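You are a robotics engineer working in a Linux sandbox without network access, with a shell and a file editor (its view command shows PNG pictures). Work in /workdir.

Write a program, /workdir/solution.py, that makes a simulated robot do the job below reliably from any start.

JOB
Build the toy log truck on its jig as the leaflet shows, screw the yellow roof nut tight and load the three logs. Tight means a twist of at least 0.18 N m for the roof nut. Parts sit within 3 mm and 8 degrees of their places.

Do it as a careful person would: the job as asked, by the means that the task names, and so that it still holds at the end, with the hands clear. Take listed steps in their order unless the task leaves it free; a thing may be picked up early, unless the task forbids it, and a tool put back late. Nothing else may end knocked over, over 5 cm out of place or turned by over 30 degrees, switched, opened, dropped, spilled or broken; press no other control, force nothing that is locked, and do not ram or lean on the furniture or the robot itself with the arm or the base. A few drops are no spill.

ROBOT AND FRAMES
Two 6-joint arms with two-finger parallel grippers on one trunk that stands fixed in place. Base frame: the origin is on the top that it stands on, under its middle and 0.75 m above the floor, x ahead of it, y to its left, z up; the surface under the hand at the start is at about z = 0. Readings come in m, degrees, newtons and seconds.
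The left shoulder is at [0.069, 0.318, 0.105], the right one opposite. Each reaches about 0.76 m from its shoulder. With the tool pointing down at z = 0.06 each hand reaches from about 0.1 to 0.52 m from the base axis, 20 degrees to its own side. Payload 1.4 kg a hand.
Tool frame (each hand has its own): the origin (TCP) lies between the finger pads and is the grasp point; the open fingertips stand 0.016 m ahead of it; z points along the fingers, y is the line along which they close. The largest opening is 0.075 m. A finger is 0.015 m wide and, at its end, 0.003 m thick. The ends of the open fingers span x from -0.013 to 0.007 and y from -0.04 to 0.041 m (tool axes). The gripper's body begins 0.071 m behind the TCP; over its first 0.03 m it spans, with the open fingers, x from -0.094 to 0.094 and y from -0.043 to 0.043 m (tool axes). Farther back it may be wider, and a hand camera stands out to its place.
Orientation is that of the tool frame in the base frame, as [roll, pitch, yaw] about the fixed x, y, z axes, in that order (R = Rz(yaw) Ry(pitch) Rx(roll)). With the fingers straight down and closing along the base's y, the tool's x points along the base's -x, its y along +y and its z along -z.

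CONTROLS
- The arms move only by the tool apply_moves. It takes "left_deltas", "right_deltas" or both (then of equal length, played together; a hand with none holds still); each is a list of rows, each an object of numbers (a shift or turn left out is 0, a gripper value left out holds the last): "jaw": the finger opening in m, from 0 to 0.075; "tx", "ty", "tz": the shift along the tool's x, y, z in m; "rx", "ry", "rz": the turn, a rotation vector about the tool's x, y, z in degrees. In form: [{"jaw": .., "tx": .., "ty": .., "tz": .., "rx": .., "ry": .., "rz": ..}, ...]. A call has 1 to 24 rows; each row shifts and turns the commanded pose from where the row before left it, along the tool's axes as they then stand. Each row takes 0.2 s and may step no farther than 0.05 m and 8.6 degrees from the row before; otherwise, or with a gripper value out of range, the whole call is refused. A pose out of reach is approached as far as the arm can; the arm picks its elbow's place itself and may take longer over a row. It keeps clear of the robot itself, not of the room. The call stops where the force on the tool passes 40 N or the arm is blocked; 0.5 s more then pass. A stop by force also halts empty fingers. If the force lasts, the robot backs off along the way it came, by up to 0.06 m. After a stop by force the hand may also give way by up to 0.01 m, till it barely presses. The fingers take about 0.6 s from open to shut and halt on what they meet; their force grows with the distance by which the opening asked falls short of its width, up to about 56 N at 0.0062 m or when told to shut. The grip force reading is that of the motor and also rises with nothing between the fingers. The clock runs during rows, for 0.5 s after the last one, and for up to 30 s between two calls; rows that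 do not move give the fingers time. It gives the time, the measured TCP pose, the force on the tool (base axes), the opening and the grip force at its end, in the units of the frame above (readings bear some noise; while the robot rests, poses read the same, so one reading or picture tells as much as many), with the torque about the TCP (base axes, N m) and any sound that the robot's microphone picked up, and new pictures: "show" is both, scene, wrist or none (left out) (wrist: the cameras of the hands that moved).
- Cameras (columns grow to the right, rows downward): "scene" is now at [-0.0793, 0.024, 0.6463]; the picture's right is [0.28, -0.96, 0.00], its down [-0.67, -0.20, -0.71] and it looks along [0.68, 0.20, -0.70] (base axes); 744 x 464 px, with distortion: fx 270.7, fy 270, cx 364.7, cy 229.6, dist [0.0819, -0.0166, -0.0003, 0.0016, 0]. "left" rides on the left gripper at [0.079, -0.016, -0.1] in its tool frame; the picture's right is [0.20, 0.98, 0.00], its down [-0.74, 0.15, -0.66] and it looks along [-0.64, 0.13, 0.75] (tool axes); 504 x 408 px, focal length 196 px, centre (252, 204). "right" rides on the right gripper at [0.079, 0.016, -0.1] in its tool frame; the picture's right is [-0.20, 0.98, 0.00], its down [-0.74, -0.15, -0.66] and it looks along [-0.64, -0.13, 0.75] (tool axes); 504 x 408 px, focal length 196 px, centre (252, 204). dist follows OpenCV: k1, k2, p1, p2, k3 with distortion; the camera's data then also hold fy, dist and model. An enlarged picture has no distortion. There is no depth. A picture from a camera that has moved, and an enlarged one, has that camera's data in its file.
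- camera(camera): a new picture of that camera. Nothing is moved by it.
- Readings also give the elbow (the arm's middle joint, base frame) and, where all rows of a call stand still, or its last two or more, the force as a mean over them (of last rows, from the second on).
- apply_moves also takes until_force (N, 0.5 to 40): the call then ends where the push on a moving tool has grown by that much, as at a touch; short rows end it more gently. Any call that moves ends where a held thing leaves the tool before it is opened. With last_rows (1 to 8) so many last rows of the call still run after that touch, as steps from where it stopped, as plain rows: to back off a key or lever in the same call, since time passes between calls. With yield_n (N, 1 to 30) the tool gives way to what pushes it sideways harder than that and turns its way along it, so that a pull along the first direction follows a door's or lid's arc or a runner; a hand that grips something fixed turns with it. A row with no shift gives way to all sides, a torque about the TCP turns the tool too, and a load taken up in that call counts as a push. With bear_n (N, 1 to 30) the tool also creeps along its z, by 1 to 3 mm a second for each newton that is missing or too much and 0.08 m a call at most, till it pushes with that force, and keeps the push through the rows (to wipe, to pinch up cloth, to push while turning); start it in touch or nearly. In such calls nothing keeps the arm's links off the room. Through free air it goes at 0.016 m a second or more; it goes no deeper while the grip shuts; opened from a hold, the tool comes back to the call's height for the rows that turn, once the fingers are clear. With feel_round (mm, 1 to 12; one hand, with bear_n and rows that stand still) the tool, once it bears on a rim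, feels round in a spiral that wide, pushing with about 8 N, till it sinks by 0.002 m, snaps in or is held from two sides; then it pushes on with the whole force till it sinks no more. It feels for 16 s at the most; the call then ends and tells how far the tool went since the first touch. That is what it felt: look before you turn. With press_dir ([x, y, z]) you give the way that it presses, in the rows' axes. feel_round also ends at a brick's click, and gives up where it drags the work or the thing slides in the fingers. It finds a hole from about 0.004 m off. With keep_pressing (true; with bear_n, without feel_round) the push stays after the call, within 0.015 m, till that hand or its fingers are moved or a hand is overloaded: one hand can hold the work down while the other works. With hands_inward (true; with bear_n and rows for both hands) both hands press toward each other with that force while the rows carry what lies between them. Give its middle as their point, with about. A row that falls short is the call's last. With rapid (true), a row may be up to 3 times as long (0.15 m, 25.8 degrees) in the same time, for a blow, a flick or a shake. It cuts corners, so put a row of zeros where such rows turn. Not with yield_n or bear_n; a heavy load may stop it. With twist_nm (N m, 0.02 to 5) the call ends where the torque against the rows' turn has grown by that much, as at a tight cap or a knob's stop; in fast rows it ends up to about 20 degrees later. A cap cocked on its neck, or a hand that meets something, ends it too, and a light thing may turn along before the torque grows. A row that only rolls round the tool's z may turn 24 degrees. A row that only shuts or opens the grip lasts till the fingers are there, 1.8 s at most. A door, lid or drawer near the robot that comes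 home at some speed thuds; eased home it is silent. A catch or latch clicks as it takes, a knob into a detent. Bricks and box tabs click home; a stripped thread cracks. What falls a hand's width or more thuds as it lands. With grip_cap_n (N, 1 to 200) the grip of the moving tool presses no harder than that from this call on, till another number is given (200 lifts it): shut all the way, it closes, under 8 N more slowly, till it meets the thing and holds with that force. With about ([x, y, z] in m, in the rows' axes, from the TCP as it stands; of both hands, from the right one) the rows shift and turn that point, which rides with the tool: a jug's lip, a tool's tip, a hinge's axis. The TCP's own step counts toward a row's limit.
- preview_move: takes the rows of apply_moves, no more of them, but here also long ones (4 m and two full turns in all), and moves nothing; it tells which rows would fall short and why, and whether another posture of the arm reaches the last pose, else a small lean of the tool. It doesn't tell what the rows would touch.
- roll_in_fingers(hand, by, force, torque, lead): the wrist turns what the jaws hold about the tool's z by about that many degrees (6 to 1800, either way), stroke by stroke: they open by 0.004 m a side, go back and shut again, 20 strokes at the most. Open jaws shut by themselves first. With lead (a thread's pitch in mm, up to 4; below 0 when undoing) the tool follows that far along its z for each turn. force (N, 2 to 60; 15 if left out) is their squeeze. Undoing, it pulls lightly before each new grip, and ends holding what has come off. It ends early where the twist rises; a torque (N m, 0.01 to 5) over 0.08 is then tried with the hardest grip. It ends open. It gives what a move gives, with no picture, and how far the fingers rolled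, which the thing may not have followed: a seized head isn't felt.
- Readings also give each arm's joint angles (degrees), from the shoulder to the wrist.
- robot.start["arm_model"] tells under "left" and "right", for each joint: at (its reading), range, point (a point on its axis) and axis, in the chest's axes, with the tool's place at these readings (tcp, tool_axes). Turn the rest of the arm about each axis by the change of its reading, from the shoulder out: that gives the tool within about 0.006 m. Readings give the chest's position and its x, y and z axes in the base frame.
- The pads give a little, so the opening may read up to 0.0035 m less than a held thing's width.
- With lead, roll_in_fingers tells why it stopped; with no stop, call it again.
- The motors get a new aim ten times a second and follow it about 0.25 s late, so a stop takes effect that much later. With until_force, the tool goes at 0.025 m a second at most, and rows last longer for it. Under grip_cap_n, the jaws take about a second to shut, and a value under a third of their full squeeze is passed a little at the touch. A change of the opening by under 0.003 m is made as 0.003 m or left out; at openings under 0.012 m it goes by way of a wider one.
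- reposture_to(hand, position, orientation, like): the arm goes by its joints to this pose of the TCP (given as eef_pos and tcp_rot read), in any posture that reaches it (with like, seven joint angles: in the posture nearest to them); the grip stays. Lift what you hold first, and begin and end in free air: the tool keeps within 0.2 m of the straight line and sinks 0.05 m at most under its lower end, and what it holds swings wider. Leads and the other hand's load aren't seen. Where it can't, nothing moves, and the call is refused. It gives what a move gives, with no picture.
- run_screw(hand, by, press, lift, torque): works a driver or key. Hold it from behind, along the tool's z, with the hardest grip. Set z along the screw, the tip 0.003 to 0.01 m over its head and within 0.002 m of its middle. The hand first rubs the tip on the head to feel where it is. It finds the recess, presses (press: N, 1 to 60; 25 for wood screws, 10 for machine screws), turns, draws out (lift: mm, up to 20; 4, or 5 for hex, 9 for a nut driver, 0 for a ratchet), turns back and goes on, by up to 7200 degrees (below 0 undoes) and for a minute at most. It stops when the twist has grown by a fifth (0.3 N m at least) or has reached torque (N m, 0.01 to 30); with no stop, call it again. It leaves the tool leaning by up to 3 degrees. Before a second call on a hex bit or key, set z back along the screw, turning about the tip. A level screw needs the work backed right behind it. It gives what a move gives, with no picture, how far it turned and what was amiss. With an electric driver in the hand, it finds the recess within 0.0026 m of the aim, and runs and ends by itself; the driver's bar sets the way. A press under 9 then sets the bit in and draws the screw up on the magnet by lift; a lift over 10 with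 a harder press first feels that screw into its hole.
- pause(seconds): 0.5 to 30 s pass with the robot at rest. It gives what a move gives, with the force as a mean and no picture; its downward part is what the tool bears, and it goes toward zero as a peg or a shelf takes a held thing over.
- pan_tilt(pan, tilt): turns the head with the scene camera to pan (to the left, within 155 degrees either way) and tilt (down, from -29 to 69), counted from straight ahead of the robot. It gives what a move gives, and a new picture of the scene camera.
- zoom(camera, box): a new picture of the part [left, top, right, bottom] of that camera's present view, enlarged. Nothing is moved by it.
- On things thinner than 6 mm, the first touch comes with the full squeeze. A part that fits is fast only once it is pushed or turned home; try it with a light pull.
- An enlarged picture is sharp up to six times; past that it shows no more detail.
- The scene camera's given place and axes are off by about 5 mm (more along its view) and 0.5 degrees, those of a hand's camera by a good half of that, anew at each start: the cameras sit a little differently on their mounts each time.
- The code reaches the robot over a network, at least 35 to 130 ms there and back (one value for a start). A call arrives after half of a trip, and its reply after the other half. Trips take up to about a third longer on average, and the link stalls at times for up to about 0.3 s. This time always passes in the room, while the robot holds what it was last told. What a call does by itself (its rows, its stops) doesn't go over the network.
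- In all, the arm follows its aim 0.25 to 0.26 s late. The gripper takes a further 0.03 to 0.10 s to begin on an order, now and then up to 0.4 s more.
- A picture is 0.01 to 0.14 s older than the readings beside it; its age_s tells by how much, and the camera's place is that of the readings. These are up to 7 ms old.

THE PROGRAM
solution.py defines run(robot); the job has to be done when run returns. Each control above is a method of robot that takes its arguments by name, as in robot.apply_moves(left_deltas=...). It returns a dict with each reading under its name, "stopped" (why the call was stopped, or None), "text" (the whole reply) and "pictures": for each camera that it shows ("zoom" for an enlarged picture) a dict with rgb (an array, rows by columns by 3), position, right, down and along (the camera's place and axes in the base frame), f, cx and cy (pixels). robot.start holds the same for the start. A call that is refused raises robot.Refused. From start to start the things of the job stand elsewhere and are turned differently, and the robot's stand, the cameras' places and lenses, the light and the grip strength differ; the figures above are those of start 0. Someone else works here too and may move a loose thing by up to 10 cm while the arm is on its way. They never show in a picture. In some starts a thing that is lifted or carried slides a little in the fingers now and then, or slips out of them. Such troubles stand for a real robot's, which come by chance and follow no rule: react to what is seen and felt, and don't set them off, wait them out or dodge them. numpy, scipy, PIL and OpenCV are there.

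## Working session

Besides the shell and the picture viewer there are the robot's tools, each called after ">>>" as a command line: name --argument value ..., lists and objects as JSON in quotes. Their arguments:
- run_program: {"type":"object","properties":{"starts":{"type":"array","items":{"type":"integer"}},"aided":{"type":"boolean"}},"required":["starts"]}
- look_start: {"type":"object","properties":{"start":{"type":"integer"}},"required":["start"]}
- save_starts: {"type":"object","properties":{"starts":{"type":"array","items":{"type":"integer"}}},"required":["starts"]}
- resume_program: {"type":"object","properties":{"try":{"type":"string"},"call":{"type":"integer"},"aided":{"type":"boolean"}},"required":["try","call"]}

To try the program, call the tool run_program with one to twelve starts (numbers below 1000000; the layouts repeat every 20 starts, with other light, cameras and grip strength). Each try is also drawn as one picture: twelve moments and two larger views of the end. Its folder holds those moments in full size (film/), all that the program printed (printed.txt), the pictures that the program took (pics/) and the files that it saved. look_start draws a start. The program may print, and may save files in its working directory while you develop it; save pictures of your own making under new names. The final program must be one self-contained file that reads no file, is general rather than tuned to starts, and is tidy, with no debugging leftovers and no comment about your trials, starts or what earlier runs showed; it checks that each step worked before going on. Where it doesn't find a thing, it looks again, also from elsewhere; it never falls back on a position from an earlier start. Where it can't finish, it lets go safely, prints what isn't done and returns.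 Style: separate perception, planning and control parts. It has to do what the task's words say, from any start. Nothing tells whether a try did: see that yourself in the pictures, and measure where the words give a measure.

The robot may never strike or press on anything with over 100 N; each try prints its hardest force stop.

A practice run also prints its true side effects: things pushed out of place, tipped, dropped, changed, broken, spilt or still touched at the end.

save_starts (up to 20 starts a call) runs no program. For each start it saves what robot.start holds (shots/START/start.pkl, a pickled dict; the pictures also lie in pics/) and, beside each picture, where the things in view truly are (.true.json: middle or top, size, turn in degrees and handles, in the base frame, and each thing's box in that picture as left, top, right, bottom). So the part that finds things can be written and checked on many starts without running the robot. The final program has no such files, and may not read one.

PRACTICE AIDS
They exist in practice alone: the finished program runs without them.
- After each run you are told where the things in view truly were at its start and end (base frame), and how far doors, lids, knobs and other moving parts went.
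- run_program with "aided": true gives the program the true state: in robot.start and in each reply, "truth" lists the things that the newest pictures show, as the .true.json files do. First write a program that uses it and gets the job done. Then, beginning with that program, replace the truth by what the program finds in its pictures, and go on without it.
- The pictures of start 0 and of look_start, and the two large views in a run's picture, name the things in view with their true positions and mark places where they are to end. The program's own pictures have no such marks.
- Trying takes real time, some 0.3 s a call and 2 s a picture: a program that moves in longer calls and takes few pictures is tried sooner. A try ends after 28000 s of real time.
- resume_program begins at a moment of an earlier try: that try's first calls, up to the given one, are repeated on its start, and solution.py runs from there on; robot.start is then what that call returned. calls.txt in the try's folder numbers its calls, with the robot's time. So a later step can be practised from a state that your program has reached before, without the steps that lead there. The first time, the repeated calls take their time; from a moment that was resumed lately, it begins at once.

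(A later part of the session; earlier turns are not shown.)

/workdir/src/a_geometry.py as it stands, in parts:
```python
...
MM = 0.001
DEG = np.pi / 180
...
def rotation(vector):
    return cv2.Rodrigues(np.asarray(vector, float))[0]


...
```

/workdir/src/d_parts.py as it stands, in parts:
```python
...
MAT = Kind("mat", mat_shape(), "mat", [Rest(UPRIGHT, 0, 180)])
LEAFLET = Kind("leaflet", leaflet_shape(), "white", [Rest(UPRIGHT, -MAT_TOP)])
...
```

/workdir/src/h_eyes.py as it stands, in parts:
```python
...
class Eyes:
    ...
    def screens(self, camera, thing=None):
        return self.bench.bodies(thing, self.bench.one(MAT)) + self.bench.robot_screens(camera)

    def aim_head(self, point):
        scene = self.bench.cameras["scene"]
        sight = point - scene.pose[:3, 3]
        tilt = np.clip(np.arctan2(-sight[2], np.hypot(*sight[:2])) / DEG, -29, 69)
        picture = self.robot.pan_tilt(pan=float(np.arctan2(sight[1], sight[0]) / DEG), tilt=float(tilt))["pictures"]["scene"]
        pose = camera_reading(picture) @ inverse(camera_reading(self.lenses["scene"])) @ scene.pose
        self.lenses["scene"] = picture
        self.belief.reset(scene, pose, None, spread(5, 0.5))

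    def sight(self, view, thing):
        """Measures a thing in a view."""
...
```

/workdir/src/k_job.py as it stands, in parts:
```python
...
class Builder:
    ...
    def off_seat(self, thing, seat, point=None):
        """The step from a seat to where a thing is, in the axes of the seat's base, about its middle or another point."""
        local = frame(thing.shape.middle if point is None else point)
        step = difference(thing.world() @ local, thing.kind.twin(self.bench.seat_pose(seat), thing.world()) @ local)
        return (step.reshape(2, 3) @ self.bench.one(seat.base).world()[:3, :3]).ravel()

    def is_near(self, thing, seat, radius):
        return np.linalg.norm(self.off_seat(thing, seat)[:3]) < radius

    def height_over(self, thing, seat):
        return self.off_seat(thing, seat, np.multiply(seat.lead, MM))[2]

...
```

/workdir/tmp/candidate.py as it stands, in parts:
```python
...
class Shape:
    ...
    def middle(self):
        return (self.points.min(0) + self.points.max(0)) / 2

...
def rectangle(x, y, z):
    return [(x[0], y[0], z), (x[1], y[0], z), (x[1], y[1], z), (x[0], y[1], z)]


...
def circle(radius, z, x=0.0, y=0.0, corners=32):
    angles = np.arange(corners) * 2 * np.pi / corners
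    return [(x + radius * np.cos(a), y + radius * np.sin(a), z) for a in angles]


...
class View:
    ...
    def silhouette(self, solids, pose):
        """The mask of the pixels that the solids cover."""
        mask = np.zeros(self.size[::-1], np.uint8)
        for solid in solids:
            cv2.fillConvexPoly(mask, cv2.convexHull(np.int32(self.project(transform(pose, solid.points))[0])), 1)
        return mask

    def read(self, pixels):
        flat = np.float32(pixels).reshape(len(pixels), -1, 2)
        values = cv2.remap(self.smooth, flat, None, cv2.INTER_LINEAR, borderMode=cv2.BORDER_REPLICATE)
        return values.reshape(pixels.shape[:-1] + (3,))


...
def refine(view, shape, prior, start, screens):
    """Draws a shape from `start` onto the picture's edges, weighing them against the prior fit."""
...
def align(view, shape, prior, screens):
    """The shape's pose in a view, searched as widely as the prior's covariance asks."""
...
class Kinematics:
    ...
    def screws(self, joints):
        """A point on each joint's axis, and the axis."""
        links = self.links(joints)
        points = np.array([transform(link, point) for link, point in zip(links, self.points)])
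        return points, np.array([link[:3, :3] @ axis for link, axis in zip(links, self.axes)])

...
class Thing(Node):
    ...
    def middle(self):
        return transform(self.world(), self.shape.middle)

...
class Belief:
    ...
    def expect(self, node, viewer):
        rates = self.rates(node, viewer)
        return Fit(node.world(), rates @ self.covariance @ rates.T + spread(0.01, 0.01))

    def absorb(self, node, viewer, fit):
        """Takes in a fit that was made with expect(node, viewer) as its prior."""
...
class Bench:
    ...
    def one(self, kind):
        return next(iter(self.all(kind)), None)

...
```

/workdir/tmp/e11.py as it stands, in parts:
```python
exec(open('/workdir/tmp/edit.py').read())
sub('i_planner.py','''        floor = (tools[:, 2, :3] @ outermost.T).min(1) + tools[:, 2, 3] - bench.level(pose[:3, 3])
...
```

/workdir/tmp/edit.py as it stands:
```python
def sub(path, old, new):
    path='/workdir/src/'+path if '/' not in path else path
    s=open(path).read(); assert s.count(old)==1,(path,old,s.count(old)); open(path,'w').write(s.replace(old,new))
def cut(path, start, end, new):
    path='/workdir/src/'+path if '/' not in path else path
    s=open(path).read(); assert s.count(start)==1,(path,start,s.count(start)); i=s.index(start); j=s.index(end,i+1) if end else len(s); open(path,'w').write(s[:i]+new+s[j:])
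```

```bash
cd /workdir && cat src/a_geometry.py src/b_shapes.py src/e_detect.py; awk 'length>124{print FILENAME": "FNR": "length}' src/*.py; python tmp/unused.py
```

```text
"""Builds the toy log truck on its jig.

Perception fits measured models of the parts to the edges in the pictures, planning picks grasps and
paths with the arm's own model, and control closes the loop with the hand camera and the sense of touch.
"""
import itertools
from dataclasses import dataclass, field
from functools import cached_property, lru_cache

import cv2
import numpy as np
from numpy.lib.stride_tricks import sliding_window_view
from scipy.linalg import block_diag
from scipy.spatial import ConvexHull
from scipy.spatial.transform import Rotation

MM = 0.001
DEG = np.pi / 180
X, Y, Z = np.eye(3)


# ======================================================================================================
# Geometry: poses are 4 x 4 matrices, in metres and radians
# ======================================================================================================

def unit(vector):
    return vector / np.maximum(np.linalg.norm(vector, axis=-1, keepdims=True), 1e-12)


def cross(a, b):
    return np.array([a[1] * b[2] - a[2] * b[1], a[2] * b[0] - a[0] * b[2], a[0] * b[1] - a[1] * b[0]])


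def skew(v):
    return np.array([[0, -v[2], v[1]], [v[2], 0, -v[0]], [-v[1], v[0], 0]])


def rotation(vector):
    return cv2.Rodrigues(np.asarray(vector, float))[0]


def rotation_vector(matrix):
    return Rotation.from_matrix(matrix[:3, :3]).as_rotvec()


def rotation_between(a, b):
    """The shortest turn that takes direction a to direction b."""
    axis = np.cross(a, b)
    return rotation(unit(axis) * np.arctan2(np.linalg.norm(axis), a @ b))


def frame(position=(0, 0, 0), axes=np.eye(3)):
    pose = np.eye(4)
    pose[:3, :3], pose[:3, 3] = axes, position
    return pose


def turn(axis, angle):
    return frame(axes=rotation(np.asarray(axis) * angle))


def inverse(pose):
    return frame(-pose[:3, :3].T @ pose[:3, 3], pose[:3, :3].T)


def transform(pose, points):
    return np.asarray(points) @ pose[:3, :3].T + pose[:3, 3]


def shifted(pose, shift):
    return frame(pose[:3, 3] + shift, pose[:3, :3])


def nudged(pose, step):
    """The pose shifted by step[:3] and turned about its own origin by step[3:], both in the outer axes."""
    return frame(pose[:3, 3] + step[:3], rotation(step[3:]) @ pose[:3, :3])


def turned_about(pose, point, vector):
    """The pose turned about a point by a rotation vector."""
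    return frame(point, rotation(vector)) @ frame(-point) @ pose


def difference(goal, pose):
    """The step for which nudged(pose, step) is the goal."""
    return np.r_[goal[:3, 3] - pose[:3, 3], rotation_vector(goal[:3, :3] @ pose[:3, :3].T)]


def distance(goal, pose):
    """How far apart two poses are: (metres, radians)."""
    step = difference(goal, pose)
    return np.linalg.norm(step[:3]), np.linalg.norm(step[3:])


def carry(lever):
    """Turns a step about one point into the same step about the point that lies `lever` farther."""
    matrix = np.eye(6)
    matrix[:3, 3:] = -skew(lever)
    return matrix


def spread(millimetres, degrees):
    """The covariance of a step with these standard deviations, each one number or three."""
    return np.diag(np.r_[np.broadcast_to(millimetres, 3) * MM, np.broadcast_to(degrees, 3) * DEG] ** 2)


def raised(poses, height):
    """A pose, or a stack of poses, shifted straight up."""
    poses = poses.copy()
    poses[..., 2, 3] += height
    return poses


def corners(middle, half_size):
    return np.asarray(middle) + np.array(list(itertools.product((-1, 1), repeat=3))) * half_size


# ======================================================================================================
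# Shapes: convex solids and flat markings, given in millimetres
# ======================================================================================================

# Each paint's range in log brightness, log red over green and log green over blue, with the mat at MAT_COLOUR.
MAT_COLOUR = np.array([100.0, 118.0, 130.0])
PAINTS = {
    "mat": ((4.5, 5.0), (-0.17, -0.13), (-0.11, -0.07)),
    "wood": ((4.2, 6.0), (-0.04, 0.08), (0.01, 0.17)),
    "pine": ((4.2, 5.7), (0.03, 0.13), (0.12, 0.26)),
    "log": ((4.1, 5.4), (0.09, 0.21), (0.19, 0.37)),
    "brown": ((3.4, 4.7), (0.08, 0.24), (0.04, 0.22)),
    "orange": ((3.6, 5.2), (0.22, 0.45), (0.09, 0.34)),
    "glossy orange": ((3.6, 5.4), (0.05, 0.45), (0.03, 0.34)),
    "red": ((3.5, 5.0), (0.45, 0.95), (0.10, 0.45)),
    "glossy red": ((3.0, 5.2), (0.15, 0.95), (0.05, 0.45)),
    "yellow": ((3.8, 5.5), (0.13, 0.36), (0.50, 1.40)),
    "shaded yellow": ((3.0, 5.8), (0.08, 0.36), (0.28, 1.40)),
    "green": ((3.2, 5.2), (-0.80, -0.25), (0.04, 0.34)),
    "glossy green": ((3.2, 5.5), (-0.80, -0.08), (-0.02, 0.34)),
    "black": ((2.0, 4.3), (-0.07, 0.04), (-0.07, 0.05)),
    "glossy black": ((2.0, 4.6), (-0.30, 0.10), (-0.08, 0.22)),
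    "steel": ((3.6, 6.0), (-0.07, 0.08), (-0.07, 0.08)),
    "white": ((4.9, 6.0), (-0.06, 0.04), (-0.05, 0.08)),
}


@dataclass
class Solid:
    points: np.ndarray
    planes: np.ndarray
    paint: str

    def __post_init__(self):
        self.middle = (self.points.min(0) + self.points.max(0)) / 2
        self.radius = np.linalg.norm(self.points - self.middle, axis=1).max()


class Shape:
    """A rigid model: its solids hide and collide, and its edges, true to `roughness`, are what a camera can measure."""

    def __init__(self, roughness=0.2):
        self.roughness, self.solids = roughness * MM, []
        self.points = np.zeros((0, 3))
        self.pairs = np.zeros((0, 2), int)
        self.normals = np.zeros((0, 2, 3))
        self.rounded = np.zeros(0, bool)
        self.paints = np.zeros(0, int)

    def _add_edges(self, points, pairs, normals, rounded, paint):
        self.pairs = np.vstack([self.pairs, np.asarray(pairs, int).reshape(-1, 2) + len(self.points)])
        self.points = np.vstack([self.points, points])
        self.normals = np.vstack([self.normals, np.reshape(normals, (-1, 2, 3))])
        self.rounded = np.r_[self.rounded, rounded].astype(bool)
        self.paints = np.r_[self.paints, np.full(len(pairs), list(PAINTS).index(paint))]

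    def solid(self, points, paint, crease=25, edges=True):
        """Adds a convex solid. Edges flatter than `crease` degrees show only as outlines."""
        points = np.asarray(points, float) * MM
        hull = ConvexHull(points)
        normals = hull.equations[:, :3]
        face = np.repeat(np.arange(len(normals)), 3)
        other = hull.neighbors.ravel()
        pairs = hull.simplices[:, [[1, 2], [0, 2], [0, 1]]].reshape(-1, 2)
        cosine = np.sum(normals[face] * normals[other], 1)
        keep = (other > face) & (cosine < np.cos(DEG)) & edges
        self._add_edges(points, pairs[keep], np.stack([normals[face], normals[other]], 1)[keep],
                        cosine[keep] > np.cos(crease * DEG), paint)
        planes = hull.equations[np.unique(hull.equations.round(5) + 0.0, axis=0, return_index=True)[1]]
        self.solids.append(Solid(points, planes, paint))
        return self

    def marking(self, points, normal, paint):
        """Adds the closed rim of a hole or of a painted patch; `paint` is what surrounds it."""
        index = np.arange(len(points))
        self._add_edges(np.asarray(points, float) * MM, np.c_[index, np.roll(index, 1)],
                        np.tile(normal, (len(points), 2, 1)), np.zeros(len(points)), paint)
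        return self

    def keep_edges(self, keep):
        self.pairs, self.normals = self.pairs[keep], self.normals[keep]
        self.rounded, self.paints = self.rounded[keep], self.paints[keep]

    def include(self, other, pose):
        """Adds all of another shape at a pose."""
        self.pairs = np.vstack([self.pairs, other.pairs + len(self.points)])
        self.points = np.vstack([self.points, transform(pose, other.points)])
        self.normals = np.vstack([self.normals, other.normals @ pose[:3, :3].T])
        self.rounded = np.r_[self.rounded, other.rounded]
        self.paints = np.r_[self.paints, other.paints]
        for solid in other.solids:
            self.solids.append(Solid(transform(pose, solid.points), solid.planes @ inverse(pose), solid.paint))
        return self

    @cached_property
    def middle(self):
        return (self.points.min(0) + self.points.max(0)) / 2

    @cached_property
    def radius(self):
        return np.linalg.norm(self.points - self.middle, axis=1).max()

    @cached_property
    def probes(self):
        """Points some 3 mm apart on all edges and one inside each solid, for testing contact with other shapes."""
        start, end = self.points[self.pairs[:, 0]], self.points[self.pairs[:, 1]]
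        counts = np.ceil(np.linalg.norm(end - start, axis=1) / (3 * MM)).astype(int) + 1
        points = np.vstack([np.linspace(a, b, count) for a, b, count in zip(start, end, counts)])
        outermost = np.argsort(-np.linalg.norm(points - self.middle, axis=1))
        cells = np.round(points[outermost] / (2.5 * MM))
        kept = outermost[np.unique(cells, axis=0, return_index=True)[1]]
        return np.vstack([points[kept], *(solid.middle for solid in self.solids)])

    def hides(self, points, eye):
        """Which points this shape hides from the eye, all in the shape's frame."""
        hidden = np.zeros(len(points), bool)
        rays = eye - points
        lengths = np.sum(rays ** 2, 1)

        def pass_near(body):
            along = np.clip(np.sum((body.middle - points) * rays, 1) / lengths, 0, 1)
            return np.linalg.norm(points + along[:, None] * rays - body.middle, axis=1) < body.radius

        for solid in self.solids if pass_near(self).any() else ():
            near = np.flatnonzero(pass_near(solid) & ~hidden)
            if len(near):
                height = points[near] @ solid.planes[:, :3].T + solid.planes[:, 3] + 0.25 * MM
                rate = rays[near] @ solid.planes[:, :3].T
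                crossing = -height / np.where(np.abs(rate) < 1e-12, 1e-12, rate)
                enter = np.where(rate < -1e-12, crossing, 0).max(1).clip(0)
                leave = np.where(rate >= -1e-12, crossing, 1).min(1).clip(max=1)
                hidden[near] = enter < leave
        return hidden

    def clearance(self, points, limit):
        """A lower bound of the points' least distance from the shape, up to a limit; below zero inside it."""
        for solid in self.solids:
            near = points[np.sum((points - solid.middle) ** 2, 1) < (solid.radius + max(limit, 0)) ** 2]
            if len(near):
                limit = min(limit, (near @ solid.planes[:, :3].T + solid.planes[:, 3]).max(1).min())
        return limit


def gap(shape, pose, bodies, limit=0.02):
    """The room between a shape and the nearest of some (shape, pose), up to a limit; below zero where they overlap."""
    middle = transform(pose, shape.middle)
    for other, other_pose in bodies:
        if np.linalg.norm(transform(other_pose, other.middle) - middle) < shape.radius + other.radius + limit:
            change = inverse(other_pose) @ pose
            limit = other.clearance(transform(change, shape.probes), limit)
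            limit = shape.clearance(transform(inverse(change), other.probes), limit)
    return limit


def rectangle(x, y, z):
    return [(x[0], y[0], z), (x[1], y[0], z), (x[1], y[1], z), (x[0], y[1], z)]


def square(half, z, x=0.0):
    return rectangle((x - half, x + half), (-half, half), z)


def circle(radius, z, x=0.0, y=0.0, corners=32):
    angles = np.arange(corners) * 2 * np.pi / corners
    return [(x + radius * np.cos(a), y + radius * np.sin(a), z) for a in angles]


def block(x, y, z, bevel=0.0):
    """A box whose top edges may be bevelled."""
    points = rectangle(x, y, z[0]) + rectangle(x, y, z[1] - bevel)
    if bevel:
        points += rectangle((x[0] + bevel, x[1] - bevel), (y[0] + bevel, y[1] - bevel), z[1])
    return points


def turned(profile, x=0.0, y=0.0, corners=32):
    """A body of revolution about z, from its (radius, z) profile."""
    return [point for radius, z in profile for point in circle(radius, z, x, y, corners)]


def quarter_turn(points, quarters):
    return np.asarray(points) @ rotation(Z * quarters * np.pi / 2).T


# ======================================================================================================
# Perception: finding things whose place is not known
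# ======================================================================================================

RESTING = spread((15, 15, 0.3), (0.2, 0.2, 10))


def propped_up(view, shape, pose, bodies, screens):
    """Fits a thing that may lean on some of the bodies, beginning near a pose: the fit and its prior covariance."""
    tilt = min(0.4 / shape.radius, 20)
    for depth in (4, 2):
        lever = carry(pose[:3, 3] - transform(pose, shape.middle))
        prior = Fit(pose, lever @ spread((15, 15, depth), (tilt, tilt, 10)) @ lever.T)
        fit = align(view, shape, prior, screens)
        pose = let_down(view, shape, fit.pose, bodies, 15 * MM)
    return refine(view, shape, Fit(pose, prior.spread), pose, screens), prior.spread


def let_down(view, shape, pose, bodies, lead):
    """Where a thing first meets one of the bodies as it comes along the line of sight from `lead` before a pose."""
    ray = unit(transform(pose, shape.middle) - view.pose[:3, 3])
    pose = shifted(pose, -lead * ray)
    for _ in range(25):
        room = gap(shape, pose, bodies)
        if room < 0.2 * MM:
            break
        pose = shifted(pose, room * ray)
    return pose


def find_mat(view):
    """The mat's pose and colour: the rectangle of its size that is bluest against the table round it."""
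    cell, best = 4 * MM, (-np.inf,)
    grid = (np.mgrid[0:420, 0:420].transpose(1, 2, 0) - 210) * cell
    size = np.round(np.array(MAT_SIZE[::-1]) * MM / cell).astype(int)
    shades = tones(view.smooth)
    blueness = np.clip(np.median(shades[..., 1:].sum(2)) - shades[..., 1:].sum(2), -0.15, 0.45)
    for yaw in np.arange(-90, 90, 1.5) * DEG:
        plan = frame((0.35, 0.15, 0), rotation(Z * yaw))
        points = transform(plan, np.dstack([grid, np.full(grid.shape[:2], MAT_TOP * MM)]))
        pixels, depths = view.project(points)
        seen = np.float32(view.contains(pixels) & (depths > 0))
        blue = cv2.remap(blueness, np.float32(pixels), None, cv2.INTER_LINEAR) * seen
        (inner, inner_count), (whole, whole_count) = (
            [cv2.boxFilter(image, -1, size + extra, normalize=False) for image in (blue, seen)] for extra in (0, 10))
        score = inner / size.prod() - (whole - inner + 0.3 * 500) / (whole_count - inner_count + 500)
        if score.max() > best[0]:
            middle = points[np.unravel_index(score.argmax(), score.shape)]
            best = score.max(), frame(middle * (1, 1, 0), plan[:3, :3])
    return (best[1], mat_colour(view, best[1], ())) if best[0] > 0.08 else None


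def mat_colour(view, mat_pose, screens):
    """The bare mat's colour in a view, if enough of it shows."""
    points = view.on_level((np.mgrid[0:16, 0:12].reshape(2, -1).T + 0.5) / (16, 12) * view.size, MAT_TOP * MM)
    local = transform(inverse(mat_pose), points)
    points = points[np.all(np.abs(local[:, :2]) < np.array(MAT_SIZE) * MM / 2 - 0.015, 1) & (view.project(points)[1] > 0)]
    for shape, pose in screens:
        points = points[~shape.hides(transform(inverse(pose), points), transform(inverse(pose), view.pose[:3, 3]))]
    if len(points) < 12:
        return None
    colours = view.read(view.project(points)[0])
    return np.median(colours[colours[:, 2] / colours[:, 0] >= np.median(colours[:, 2] / colours[:, 0])], 0)


def paint_blobs(view, paint, zone):
    """(middle, half size, area) of each patch of a paint within a mask."""
    likely = view.paint_map(list(PAINTS).index(paint))[MAP_BORDER:-MAP_BORDER, MAP_BORDER:-MAP_BORDER]
    mask = cv2.morphologyEx(np.uint8(likely > 0.6) & zone, cv2.MORPH_OPEN, np.ones((3, 3), np.uint8))
    stats = cv2.connectedComponentsWithStats(mask)[2][1:]
    return [(row[:2] + row[2:4] / 2, row[2:4].max() / 2, row[4]) for row in stats]


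def paint_cover(view, kind, pose):
    """The share of a thing's silhouette that has its paint."""
    mask = view.silhouette(kind.shape.solids[kind.spotted], pose) > 0
    likely = view.paint_map(list(PAINTS).index(kind.paint))[MAP_BORDER:-MAP_BORDER, MAP_BORDER:-MAP_BORDER]
    return likely[mask].sum() / max(mask.sum(), 1)


def detect(view, kind, rest, level_at, zone, screens):
    """Fits of a kind, lying in one way on the mat or the table, to the patches of its paint."""
    painted = np.vstack([solid.points for solid in kind.shape.solids[kind.spotted]])
    anchor = (painted.min(0) + painted.max(0)) / 2
    fits = []
    for middle, half_size, area in paint_blobs(view, kind.paint, zone):
        height = transform(rest.pose(0, 0, 0, 0), anchor)[2]
        level = level_at(view.on_level(middle, height + MAT_TOP * MM))
        place = view.on_level(middle, height + level)
        if not 0.05 < view.project(place)[1] < 1.3:
            continue
        poses = [rest.pose(0, 0, level, yaw * DEG) for yaw in np.arange(0, max(rest.period, 1), 6)]
        poses = [shifted(pose, place - transform(pose, anchor)) for pose in poses]
        areas = [cv2.contourArea(cv2.convexHull(np.float32(view.project(transform(pose, painted))[0]))) for pose in poses]
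        if not 0.3 * min(areas) < area < 4.5 * max(areas):
            continue
        factor = max(kind.shape.radius * view.scale(place) / 45, 1)
        coarse = view.reduced(factor)
        found = [slide(coarse, kind.shape, pose, RESTING, 0.7 * half_size / factor + 5) for pose in poses]
        found.sort(key=lambda item: -item[0])
        for score, pose in found[:5]:
            if score > max(0.15, 0.75 * found[0][0]):
                prior = Fit(pose, RESTING)
                fits.append(refine(view, kind.shape, prior, refine(coarse, kind.shape, prior, pose, screens).pose, screens))
    return fits
src/d_parts.py: 66: 126
src/d_parts.py: 208: 127
src/h_eyes.py: 52: 125
src/h_eyes.py: 157: 127
src/h_eyes.py: 165: 127
src/h_eyes.py: 198: 125
src/i_planner.py: 76: 131
src/i_planner.py: 241: 127
src/i_planner.py: 267: 129
src/k_job.py: 70: 128
src/k_job.py: 441: 125
src/k_job.py: 519: 128
def run
longest 131 9
```

```bash
cd /workdir && cat src/c_edges.py src/f_kinematics.py
```

```text
# ======================================================================================================
# Perception: pictures, and fitting shapes to their edges
# ======================================================================================================

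def tones(colours):
    logs = np.log(colours + 10)
    return np.stack([logs.mean(-1), logs[..., 0] - logs[..., 1], logs[..., 1] - logs[..., 2]], -1)


def likeness(shades, ranges):
    """How well tones agree with the ranges of paints, from 0 to 1."""
    excess = np.maximum(np.maximum(ranges[..., 0] - shades, shades - ranges[..., 1]), 0)
    return np.exp(-0.5 * np.sum((excess / np.float32([0.15, 0.04, 0.05])) ** 2, -1))


PAINT_RANGES = np.float32(list(PAINTS.values()))
MAP_BORDER = 50


class View:
    """A picture without distortion, in balanced colours, with its camera's name and pose."""

    def __init__(self, rgb, focal, centre, pose, camera=None):
        self.rgb, self.focal, self.centre, self.pose, self.camera = rgb, focal, centre, pose, camera
        self.size = np.array(rgb.shape[1::-1])
        self.smooth = cv2.GaussianBlur(rgb, (0, 0), 0.7)
        self._paint_maps = {}

    @classmethod
    def of(cls, picture, pose, camera):
        return cls(np.float32(picture["rgb"]), picture["f"], np.array([picture["cx"], picture["cy"]]) - 0.5, pose, camera)

    def balanced(self, mat_colour):
        """The view with the mat at MAT_COLOUR; what is burnt out stays white."""
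        gains = np.float32(MAT_COLOUR / mat_colour)
        burnt = np.clip((self.rgb.min(2, keepdims=True) - 200) / 45, 0, 1)
        return View(self.rgb * (gains + burnt * (gains.max() - gains)), self.focal, self.centre, self.pose, self.camera)

    def reduced(self, factor):
        if factor < 1.2:
            return self
        rgb = cv2.resize(self.rgb, None, fx=1 / factor, fy=1 / factor, interpolation=cv2.INTER_AREA)
        return View(rgb, self.focal / factor, (self.centre + 0.5) / factor - 0.5, self.pose)

    @cached_property
    def tones(self):
        return tones(self.smooth)

    def paint_map(self, paint):
        if paint not in self._paint_maps:
            self._paint_maps[paint] = np.pad(likeness(self.tones, PAINT_RANGES[paint]), MAP_BORDER)
        return self._paint_maps[paint]

    @cached_property
    def edge_maps(self):
        """How much each pixel lies on an edge, for eight directions of the edge's normal."""
        dx, dy = (cv2.Sobel(self.smooth, cv2.CV_32F, *order) / 4 for order in ((1, 0), (0, 1)))
        level = (np.linalg.norm(self.smooth, axis=2) + 60) ** 2
        xx, yy, xy = (np.einsum("vuc,vuc->vu", a, b) / level for a, b in ((dx, dx), (dy, dy), (dx, dy)))
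        maps = []
        for angle in np.arange(8) * np.pi / 8:
            c, s = np.float32([np.cos(angle), np.sin(angle)])
            energy = np.maximum((c * c - 2 * s * s) * xx + (s * s - 2 * c * c) * yy + 6 * c * s * xy, 0)
            maps.append(np.pad(cv2.GaussianBlur(energy / (energy + np.float32(0.01)), (0, 0), 1.0), MAP_BORDER))
        return np.array(maps)

    def scale(self, point):
        """Pixels to a metre at a point."""
        return self.focal / max(self.project(point)[1], 0.03)

    def pixel_rates(self, points, directions, origin):
        """How the points' pixels move along the directions, for a step of the points about an origin."""
        local = transform(inverse(self.pose), points)
        depth = local[:, 2:]
        rates = np.c_[directions, -np.sum(directions * local[:, :2], 1) / depth[:, 0]] * self.focal / depth
        rates = rates @ self.pose[:3, :3].T
        return np.c_[rates, np.cross(points - origin, rates)]

    def project(self, points):
        """Pixels and depths of points."""
        local = transform(inverse(self.pose), points)
        depth = np.maximum(local[..., 2], 5 * MM)
        return self.centre + self.focal * local[..., :2] / depth[..., None], local[..., 2]

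    def ray(self, pixels):
        flat = (np.asarray(pixels) - self.centre) / self.focal
        return np.concatenate([flat, np.ones_like(flat[..., :1])], -1) @ self.pose[:3, :3].T

    def on_level(self, pixels, height):
        """Where the pixels' rays meet a level plane."""
        rays = self.ray(pixels)
        return self.pose[:3, 3] + rays * ((height - self.pose[2, 3]) / rays[..., 2:])

    def contains(self, pixels, margin=2):
        return np.all((pixels >= margin) & (pixels <= self.size - 1 - margin), -1)

    def silhouette(self, solids, pose):
        """The mask of the pixels that the solids cover."""
        mask = np.zeros(self.size[::-1], np.uint8)
        for solid in solids:
            cv2.fillConvexPoly(mask, cv2.convexHull(np.int32(self.project(transform(pose, solid.points))[0])), 1)
        return mask

    def read(self, pixels):
        flat = np.float32(pixels).reshape(len(pixels), -1, 2)
        values = cv2.remap(self.smooth, flat, None, cv2.INTER_LINEAR, borderMode=cv2.BORDER_REPLICATE)
        return values.reshape(pixels.shape[:-1] + (3,))


@dataclass
class Samples:
    """Points on the visible edges of a shape, in the shape's frame."""
    points: np.ndarray
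    tangents: np.ndarray
    inward: np.ndarray
    outline: np.ndarray
    paints: np.ndarray

    def __len__(self):
        return len(self.points)

    def select(self, keep):
        return Samples(*(value[keep] for value in vars(self).values()))

    def in_picture(self, view, pose):
        """Pixels, and the edges' normals in the picture, which point into the shape at its outline."""
        pixels = view.project(transform(pose, self.points))[0]
        along = unit(view.project(transform(pose, self.points + 0.2 * MM * self.tangents))[0] - pixels)
        inner = view.project(transform(pose, self.points + 0.2 * MM * self.inward))[0] - pixels
        normals = np.c_[-along[:, 1], along[:, 0]]
        return pixels, normals * np.where(np.sum(normals * inner, 1) < 0, -1, 1)[:, None]


def sample_edges(view, shape, pose, screens=(), spacing=4.0, most=200):
    """Evenly spread points on the edges that show; `screens` are other (shape, pose) that may hide them."""
    eye = transform(inverse(pose), view.pose[:3, 3])
    start, end = shape.points[shape.pairs[:, 0]], shape.points[shape.pairs[:, 1]]
    facing = np.einsum("eki,ei->ek", shape.normals, unit(eye - (start + end) / 2))
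    outline = (facing[:, 0] > 0) != (facing[:, 1] > 0)
    shown = outline | (~shape.rounded & (facing.min(1) > 0.1))
    first, first_depth = view.project(transform(pose, start))
    last, last_depth = view.project(transform(pose, end))
    shown &= (np.minimum(first_depth, last_depth) > 10 * MM)
    shown &= np.all(np.maximum(first, last) > 0, 1) & np.all(np.minimum(first, last) < view.size, 1)
    lengths = np.linalg.norm(last - first, axis=1) * shown
    ends = np.cumsum(lengths)
    spacing = max(spacing, ends[-1] / (4 * most))
    places = np.arange(spacing / 2, ends[-1], spacing)
    edge = np.searchsorted(ends, places)
    share = 1 - (ends[edge] - places) / lengths[edge]
    share = share * first_depth[edge] / (share * first_depth[edge] + (1 - share) * last_depth[edge])
    points = start[edge] + share[:, None] * (end - start)[edge]
    samples = Samples(points, unit(end - start)[edge], -shape.normals[edge].sum(1), outline[edge], shape.paints[edge])
    samples = samples.select(view.contains(view.project(transform(pose, points))[0]))
    if len(samples) > 2 * most:
        samples = samples.select(np.linspace(0, len(samples) - 1, 2 * most).astype(int))
    samples = samples.select(~shape.hides(samples.points, eye))
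    for screen, screen_pose in screens:
        change = inverse(screen_pose) @ pose
        samples = samples.select(~screen.hides(transform(change, samples.points), transform(change, eye)))
    return samples


def match_edges(view, samples, pixels, normals, slack):
    """For each sample, the offset along its normal to the likeliest edge, and that edge's quality from 0 to 1."""
    reach = int(np.ceil(2.5 * slack.max())) + 1
    line = pixels[:, None] + np.arange(-reach - 3, reach + 4)[:, None] * normals[:, None]
    along = np.c_[normals[:, 1], -normals[:, 0]][:, None]
    colours = sum(view.read(line + side * along) for side in (-1.5, 0, 1.5)) / 3
    slope = np.linalg.norm(colours[:, 3:-1] - colours[:, 1:-3], axis=2) * view.contains(line[:, 2:-2], 1)
    before, here, after = slope[:, :-2], slope[:, 1:-1], slope[:, 2:]
    peak = (here >= before) & (here > after)
    offsets = np.arange(-reach, reach + 1) + peak * (before - after) / 2 / np.minimum(before - 2 * here + after, -1e-6)
    energy = (here / (np.linalg.norm(colours[:, 3:-3], axis=2) + 60)) ** 2
    painted = likeness(tones(colours), PAINT_RANGES[samples.paints][:, None])
    inside, outside = np.maximum(painted[:, 5:-1], painted[:, 6:]), np.maximum(painted[:, 1:-5], painted[:, :-6])
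    painted = np.where(samples.outline[:, None], inside, np.maximum(inside, outside))
    quality = peak * energy / (energy + 0.002) * (0.1 + 0.9 * painted) * np.exp(-0.5 * (offsets / slack[:, None]) ** 2)
    best = np.arange(len(pixels)), quality.argmax(1)
    return offsets[best], quality[best]


@dataclass
class Fit:
    """A pose with its covariance; support is the share of the `count` edge samples that the picture confirms."""
    pose: np.ndarray
    spread: np.ndarray
    support: float = 0.0
    count: int = 0


def model_error(points, eye, flaw, origin):
    """What no number of samples removes: the covariance of a pose due to small flaws of the model."""
    middle = points.mean(0)
    extent = max(np.sqrt(np.mean(np.sum((points - middle) ** 2, 1))), 3 * MM)
    error = np.diag([flaw ** 2] * 3 + [(flaw / extent) ** 2] * 3)
    error[:3, :3] += np.outer(middle - eye, middle - eye) * (1.5 * flaw / extent) ** 2
    return carry(origin - middle) @ error @ carry(origin - middle).T


def refine(view, shape, prior, start, screens):
    """Draws a shape from `start` onto the picture's edges, weighing them against the prior fit."""
    pose, known, covariance = start, np.linalg.inv(prior.spread), prior.spread
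    for stage, most_slack in enumerate((3.5, 2.5, 1.6, 1.0, 0.5)):
        if stage in (0, 2):
            samples = sample_edges(view, shape, pose, screens)
        if len(samples) < 10:
            return Fit(prior.pose, prior.spread)
        points = transform(pose, samples.points)
        pixels, normals = samples.in_picture(view, pose)
        rates = view.pixel_rates(points, normals, pose[:3, 3])
        doubt = np.sqrt(np.einsum("ni,ij,nj->n", rates, prior.spread, rates))
        scale = view.scale(points.mean(0))
        least, flaw = np.hypot(0.9, shape.roughness * scale), np.hypot(0.12 * MM, 0.2 / scale)
        offsets, quality = match_edges(view, samples, pixels, normals, np.hypot(least, np.minimum(doubt, most_slack)))
        weighted = rates.T * quality ** 2 / least ** 2
        discount = np.linalg.inv(np.eye(6) + weighted @ rates @ model_error(points, view.pose[:3, 3], flaw, pose[:3, 3]))
        covariance = np.linalg.inv(known + discount @ weighted @ rates)
        pose = nudged(pose, covariance @ (discount @ weighted @ offsets + known @ difference(prior.pose, pose)))
    return Fit(pose, (covariance + covariance.T) / 2, float(quality.mean()), len(samples))


def slide(view, shape, pose, covariance, reach, screens=()):
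    """Slides the shape's drawing over the picture by up to `reach` pixels: the best (score, pose)."""
    samples = sample_edges(view, shape, pose, screens, most=60)
    if len(samples) < 10:
        return 0.0, pose
    pixels, normals = samples.in_picture(view, pose)
    direction = np.round(np.arctan2(normals[:, 1], normals[:, 0]) * 8 / np.pi).astype(int) % 8
    reach = int(min(reach, MAP_BORDER - 4))
    window = (2 * reach + 1,) * 2
    spots, inner = (np.round(pixels + depth * normals).astype(int) + MAP_BORDER - reach for depth in (0, 2.5))
    votes = sliding_window_view(view.edge_maps, window, (1, 2))[direction, spots[:, 1], spots[:, 0]]
    for paint in np.unique(samples.paints):
        own = (samples.paints == paint) & samples.outline
        votes[own] *= 0.1 + 0.9 * sliding_window_view(view.paint_map(paint), window)[inner[own, 1], inner[own, 0]]
    scores = (votes * np.where(samples.outline, 1, 0.5)[:, None, None]).sum(0) / (len(samples) + 5)
    anchor = samples.points.mean(0)
    goal = view.project(transform(pose, anchor))[0] + np.unravel_index(scores.argmax(), scores.shape)[::-1] - reach
    for _ in range(3):
        point = transform(pose, anchor)
        rates = view.pixel_rates(np.array([point, point]), np.eye(2), pose[:3, 3])
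        miss = np.linalg.solve(rates @ covariance @ rates.T + 0.25 * np.eye(2), goal - view.project(point)[0])
        pose = nudged(pose, covariance @ rates.T @ miss)
    return float(scores.max()), pose


def best_fit(view, shape, prior, starts, screens):
    fits = [refine(view, shape, prior, start, screens) for start in starts]
    return max(fits, key=lambda fit: fit.support * fit.count / (fit.count + 10) - 0.004 * surprise(fit, prior))


def surprise(fit, prior):
    step = difference(fit.pose, prior.pose)
    return step @ np.linalg.solve(prior.spread, step)


def align(view, shape, prior, screens):
    """The shape's pose in a view, searched as widely as the prior's covariance asks."""
    samples = sample_edges(view, shape, prior.pose, screens, most=60)
    if len(samples) < 10:
        return Fit(prior.pose, prior.spread)
    points = transform(prior.pose, samples.points)
    rates = np.array([view.pixel_rates(points, np.tile(way, (len(points), 1)), prior.pose[:3, 3]) for way in np.eye(2)])
    common = rates.mean(1)
    shift, warp = (np.sqrt(np.mean(np.einsum("...i,ij,...j->...", part, prior.spread, part)))
                   for part in (common, rates - common[:, None]))
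    starts = [prior.pose]
    if max(shift, warp) > 2:
        factor = np.clip(max(warp / 3, shift / 12), 1, 4)
        coarse = view.reduced(factor)
        gain = prior.spread @ common.T @ np.linalg.inv(common @ prior.spread @ common.T)
        steps = np.random.default_rng(0).multivariate_normal(np.zeros(6), 1.5 * prior.spread, int(min(warp * 6, 40)))
        guesses = [prior.pose] + [nudged(prior.pose, step - gain @ common @ step) for step in steps]
        found = [slide(coarse, shape, guess, prior.spread, 3 * shift / factor + 2, screens) for guess in guesses]
        starts += [pose for _, pose in sorted(found, key=lambda item: -item[0])[:3]]
        if coarse is not view:
            starts = [refine(coarse, shape, prior, start, screens).pose for start in starts]
    return best_fit(view, shape, prior, starts, screens)


def better_pose(shape, prior, sights):
    """A pose within a wide prior that some (view, screens), taken together, bear out clearly better than its own."""
    slack = spread(0.4, 0.4)

    def evidence(pose):
        fits = [refine(view, shape, Fit(pose, slack), pose, screens) for view, screens in sights]
        return sum((fit.support - 0.35) * fit.count for fit in fits), sum(fit.count for fit in fits)

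    best, (least, count) = None, evidence(prior.pose)
    least += 0.04 * count + 0.8 * count ** 0.5
    for first in range(len(sights)) if least < 0.5 * count else ():
        fit = prior
        for view, screens in sights[first:] + sights[:first]:
            fit = align(view, shape, Fit(fit.pose, fit.spread + slack / 4), screens)
        if (score := evidence(fit.pose)[0]) > max(least, 0.1 * count):
            best, least = fit.pose, score
    return best


# ======================================================================================================
# The arm's model
# ======================================================================================================

LEAST_BEND = 26 * DEG


def angle_about(axis, a, b):
    """The turn about an axis that brings a into line with b; a and b may be stacks of vectors."""
    return np.arctan2(np.sum((a @ skew(axis).T) * b, -1), np.sum(a * b, -1) - (a @ axis) * (b @ axis))


def spin(axis, angles, vectors):
    """Stacks of vectors turned about an axis by their angles."""
    along = (vectors @ axis)[..., None] * axis
    return along + (vectors - along) * np.cos(angles)[..., None] + vectors @ skew(axis).T * np.sin(angles)[..., None]


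class Kinematics:
    """Six joints: a turn about the upright, three parallel pitches, and two wrist axes that meet."""

    def __init__(self, model, chest):
        self.used = [i for i, axis in enumerate(model["axis"]) if any(axis)]
        self.rest = np.array(model["at"])[self.used] * DEG
        self.limits = np.array(model["range"])[self.used] * DEG
        self.points = transform(chest, np.array(model["point"])[self.used])
        self.axes = unit(np.array(model["axis"])[self.used]) @ chest[:3, :3].T
        self.tool = chest @ frame(model["tcp"], Rotation.from_matrix(np.transpose(model["tool_axes"])).as_matrix())
        self.wrist = self.points[5] + self.axes[5] * (self.axes[5] @ (self.points[4] - self.points[5]))
        self.base = self.points[0]
        self.upper, self.lower = np.diff(self.points[1:4], axis=0)
        self.bend = angle_about(self.axes[1], self.upper, self.lower)
        self.limits[2, int(self.bend < 0)] = self.rest[2] - self.bend + np.sign(self.bend) * LEAST_BEND

    def joint_motion(self, joint, change):
        axes = rotation(self.axes[joint] * change)
        return frame(self.points[joint] - axes @ self.points[joint], axes)

    def links(self, joints):
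        """How far each link has moved from where it lies in the model."""
        motions = [self.joint_motion(i, change) for i, change in enumerate(joints - self.rest)]
        return list(itertools.accumulate(motions, np.matmul))

    def forward(self, joints):
        return self.links(joints)[-1] @ self.tool

    def screws(self, joints):
        """A point on each joint's axis, and the axis."""
        links = self.links(joints)
        points = np.array([transform(link, point) for link, point in zip(links, self.points)])
        return points, np.array([link[:3, :3] @ axis for link, axis in zip(links, self.axes)])

    def inverse(self, poses):
        """The joint angles with the elbow up for a pose or a stack of poses; beyond its length the arm is straight."""
        motions = poses @ inverse(self.tool)
        upright, normal, bend, roll = self.axes[[0, 1, 4, 5]]
        wrist = motions[..., :3, :3] @ self.wrist + motions[..., :3, 3] - self.base
        swing = angle_about(upright, self.wrist - self.base, wrist)
        aimed, sideways = (spin(upright, -swing, motions[..., :3, :3] @ axis) for axis in (roll, bend))
        pitch = angle_about(normal, roll, aimed)
        bent = angle_about(bend, roll, spin(normal, -pitch, aimed))
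        rolled = angle_about(roll, bend, spin(bend, -bent, spin(normal, -pitch, sideways)))
        upper, lower = self.upper, self.lower
        span = spin(upright, -swing, wrist) + self.base - self.points[1] - spin(normal, pitch, self.wrist - self.points[3])
        cosine = (np.sum(span ** 2, -1) - upper @ upper - lower @ lower) / (2 * np.sqrt((upper @ upper) * (lower @ lower)))
        elbow = np.sign(self.bend) * np.arccos(np.clip(cosine, -1, 1)) - self.bend
        shoulder = angle_about(normal, upper + spin(normal, elbow, lower), span)
        joints = self.rest + np.stack([swing, shoulder, elbow, pitch - shoulder - elbow, bent, rolled], -1)
        return (joints + np.pi) % (2 * np.pi) - np.pi

    def margin(self, joints):
        """The least angle left to a joint's end."""
        return np.minimum(joints - self.limits[:, 0], self.limits[:, 1] - joints).min(-1)

    @cached_property
    def limbs(self):
        """Rough shapes of the first four links: the foot, the upper arm, the forearm and the wrist."""
        def limb(start, end, radius):
            axes, length = rotation_between(Z, unit(end - start)), np.linalg.norm(end - start) / MM
            rod = turned([(radius, -radius * 0.7), (radius, length + radius * 0.7)], corners=8)
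            return Shape().solid(transform(frame(start / MM, axes), rod), "black")

        foot = self.base * (1, 1, 0)
        return [limb(foot, foot + Z * self.points[1, 2], 50), limb(self.points[1], self.points[2], 45),
                limb(self.points[2], self.points[3], 55), limb(self.points[3], self.wrist, 40)]


def tool_axes(facing, lean=0.0):
    """Fingers down, the camera looking along `facing`, and the fingers leaning that way by `lean`."""
    return rotation(Z * facing) @ rotation(-Y * lean) @ np.diag([-1.0, 1.0, -1.0])
```

```bash
cd /workdir && awk 'length>124{print FILENAME": "FNR": "$0}' src/*.py
```

```text
src/d_parts.py: 66:     lamps_and_grille = [circle(3.7, 29.9, y, 14.1, 16) for y in (-16.6, 16.6)] + [rectangle((-11.1, 11.1), (4.9, 19.2), 29.3)]
src/d_parts.py: 208:               *(Grip((-aside, 0, 46), Y, 7.9, 1.5, rotation(Y * slant * DEG) @ X) for slant, aside in ((30, 3.6), (40, 4.3)))],
src/h_eyes.py: 52:         picture = self.robot.pan_tilt(pan=float(np.arctan2(sight[1], sight[0]) / DEG), tilt=float(tilt))["pictures"]["scene"]
src/h_eyes.py: 157:         best = max((align(view, LEAFLET.shape, prior, self.screens("scene")) for prior in priors), key=lambda fit: fit.support)
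src/h_eyes.py: 165:         zone = view.silhouette(rim.solids, bench.one(MAT).pose) | (view.camera == "left" or kind.paint not in ("wood", "pine"))
src/h_eyes.py: 198:                 fit = refine(view, kind.shape, self.belief.expect(thing, viewer), fit.pose, self.screens(view.camera, thing))
src/i_planner.py: 76:             apart = np.sum((tools - failed)[:, :3, 3] ** 2, 1) / 0.02 ** 2 + np.sum((tools - failed)[:, :3, :3] ** 2, (1, 2)) / 0.4
src/i_planner.py: 241:         return spots[np.argmax(np.minimum(room, thing.shape.radius + 0.09) - 0.5 * np.maximum(np.abs(reach - 0.32) - 0.04, 0))]
src/i_planner.py: 267:         axes, relief = self.kinematics.screws(joints)[1], np.clip(joints, *(self.kinematics.limits + (spare, -spare)).T) - joints
src/k_job.py: 70:             return not self.is_near(thing, seat, 30 * MM), failures, np.linalg.norm(thing.middle() - self.bench.kinematics.base)
src/k_job.py: 441:         at_seat = np.linalg.norm(self.off_seat(thing, seat)[:2]) < 15 * MM and self.height_over(thing, seat) < clear + 5 * MM
src/k_job.py: 519:     print(f"Not done: {', '.join(undone)}." if undone else "The truck is built, its roof nut is tight and the logs are loaded.")
```

```bash
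cd /workdir && python - <<'E'
exec(open('/workdir/tmp/edit.py').read())
sub('d_parts.py','''    lamps_and_grille = [circle(3.7, 29.9, y, 14.1, 16) for y in (-16.6, 16.6)] + [rectangle((-11.1, 11.1), (4.9, 19.2), 29.3)]
    for patch in lamps_and_grille:''','''    lamps, grille = [circle(3.7, 29.9, y, 14.1, 16) for y in (-16.6, 16.6)], rectangle((-11.1, 11.1), (4.9, 19.2), 29.3)
    for patch in (*lamps, grille):''')
sub('d_parts.py','''rotation(Y * slant * DEG) @ X) for slant, aside in ((30, 3.6), (40, 4.3)))],''','''rotation(Y * slant * DEG) @ X)
                for slant, aside in ((30, 3.6), (40, 4.3)))],''')
sub('h_eyes.py','''        tilt = np.clip(np.arctan2(-sight[2], np.hypot(*sight[:2])) / DEG, -29, 69)
        picture = self.robot.pan_tilt(pan=float(np.arctan2(sight[1], sight[0]) / DEG), tilt=float(tilt))["pictures"]["scene"]''','''        pan, tilt = np.arctan2(sight[1], sight[0]) / DEG, np.arctan2(-sight[2], np.hypot(*sight[:2])) / DEG
        picture = self.robot.pan_tilt(pan=float(pan), tilt=float(np.clip(tilt, -29, 69)))["pictures"]["scene"]''')
sub('h_eyes.py','''        best = max((align(view, LEAFLET.shape, prior, self.screens("scene")) for prior in priors), key=lambda fit: fit.support)''','''        fits = [align(view, LEAFLET.shape, prior, self.screens("scene")) for prior in priors]
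        best = max(fits, key=lambda fit: fit.support)''')
sub('h_eyes.py','''        zone = view.silhouette(rim.solids, bench.one(MAT).pose) | (view.camera == "left" or kind.paint not in ("wood", "pine"))''','''        anywhere = view.camera == "left" or kind.paint not in ("wood", "pine")
        zone = view.silhouette(rim.solids, bench.one(MAT).pose) | anywhere''')
sub('h_eyes.py','''                fit = refine(view, kind.shape, self.belief.expect(thing, viewer), fit.pose, self.screens(view.camera, thing))
                self.belief.absorb(thing, viewer, fit)''','''                prior, screens = self.belief.expect(thing, viewer), self.screens(view.camera, thing)
                self.belief.absorb(thing, viewer, refine(view, kind.shape, prior, fit.pose, screens))''')
sub('i_planner.py','''            apart = np.sum((tools - failed)[:, :3, 3] ** 2, 1) / 0.02 ** 2 + np.sum((tools - failed)[:, :3, :3] ** 2, (1, 2)) / 0.4
''','''            squares = (tools - failed)[:, :3] ** 2
            apart = squares[..., 3].sum(1) / 0.02 ** 2 + squares[..., :3].sum((1, 2)) / 0.4
''')
sub('i_planner.py','''        return spots[np.argmax(np.minimum(room, thing.shape.radius + 0.09) - 0.5 * np.maximum(np.abs(reach - 0.32) - 0.04, 0))]''','''        strain = np.maximum(np.abs(reach - 0.32) - 0.04, 0)
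        return spots[np.argmax(np.minimum(room, thing.shape.radius + 0.09) - strain / 2)]''')
sub('i_planner.py','''        axes, relief = self.kinematics.screws(joints)[1], np.clip(joints, *(self.kinematics.limits + (spare, -spare)).T) - joints
''','''        axes = self.kinematics.screws(joints)[1]
        relief = np.clip(joints, *(self.kinematics.limits + (spare, -spare)).T) - joints
''')
sub('k_job.py','''            return not self.is_near(thing, seat, 30 * MM), failures, np.linalg.norm(thing.middle() - self.bench.kinematics.base)''','''            reach = np.linalg.norm(thing.middle() - self.bench.kinematics.base)
            return not self.is_near(thing, seat, 30 * MM), failures, reach''')
sub('k_job.py','''        at_seat = np.linalg.norm(self.off_seat(thing, seat)[:2]) < 15 * MM and self.height_over(thing, seat) < clear + 5 * MM
''','''        aside = np.linalg.norm(self.off_seat(thing, seat)[:2])
        at_seat = aside < 15 * MM and self.height_over(thing, seat) < clear + 5 * MM
''')
sub('k_job.py','''    print(f"Not done: {', '.join(undone)}." if undone else "The truck is built, its roof nut is tight and the logs are loaded.")''','''    if undone:
        print(f"Not done: {', '.join(undone)}.")
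    else:
        print("The truck is built, its roof nut is tight and the logs are loaded.")''')
E
awk 'length>124{print FILENAME": "FNR": "length}' src/*.py; cp -r src backup/src_041; ./build.sh tmp/hook.py
```

```text
2639 solution.py
```

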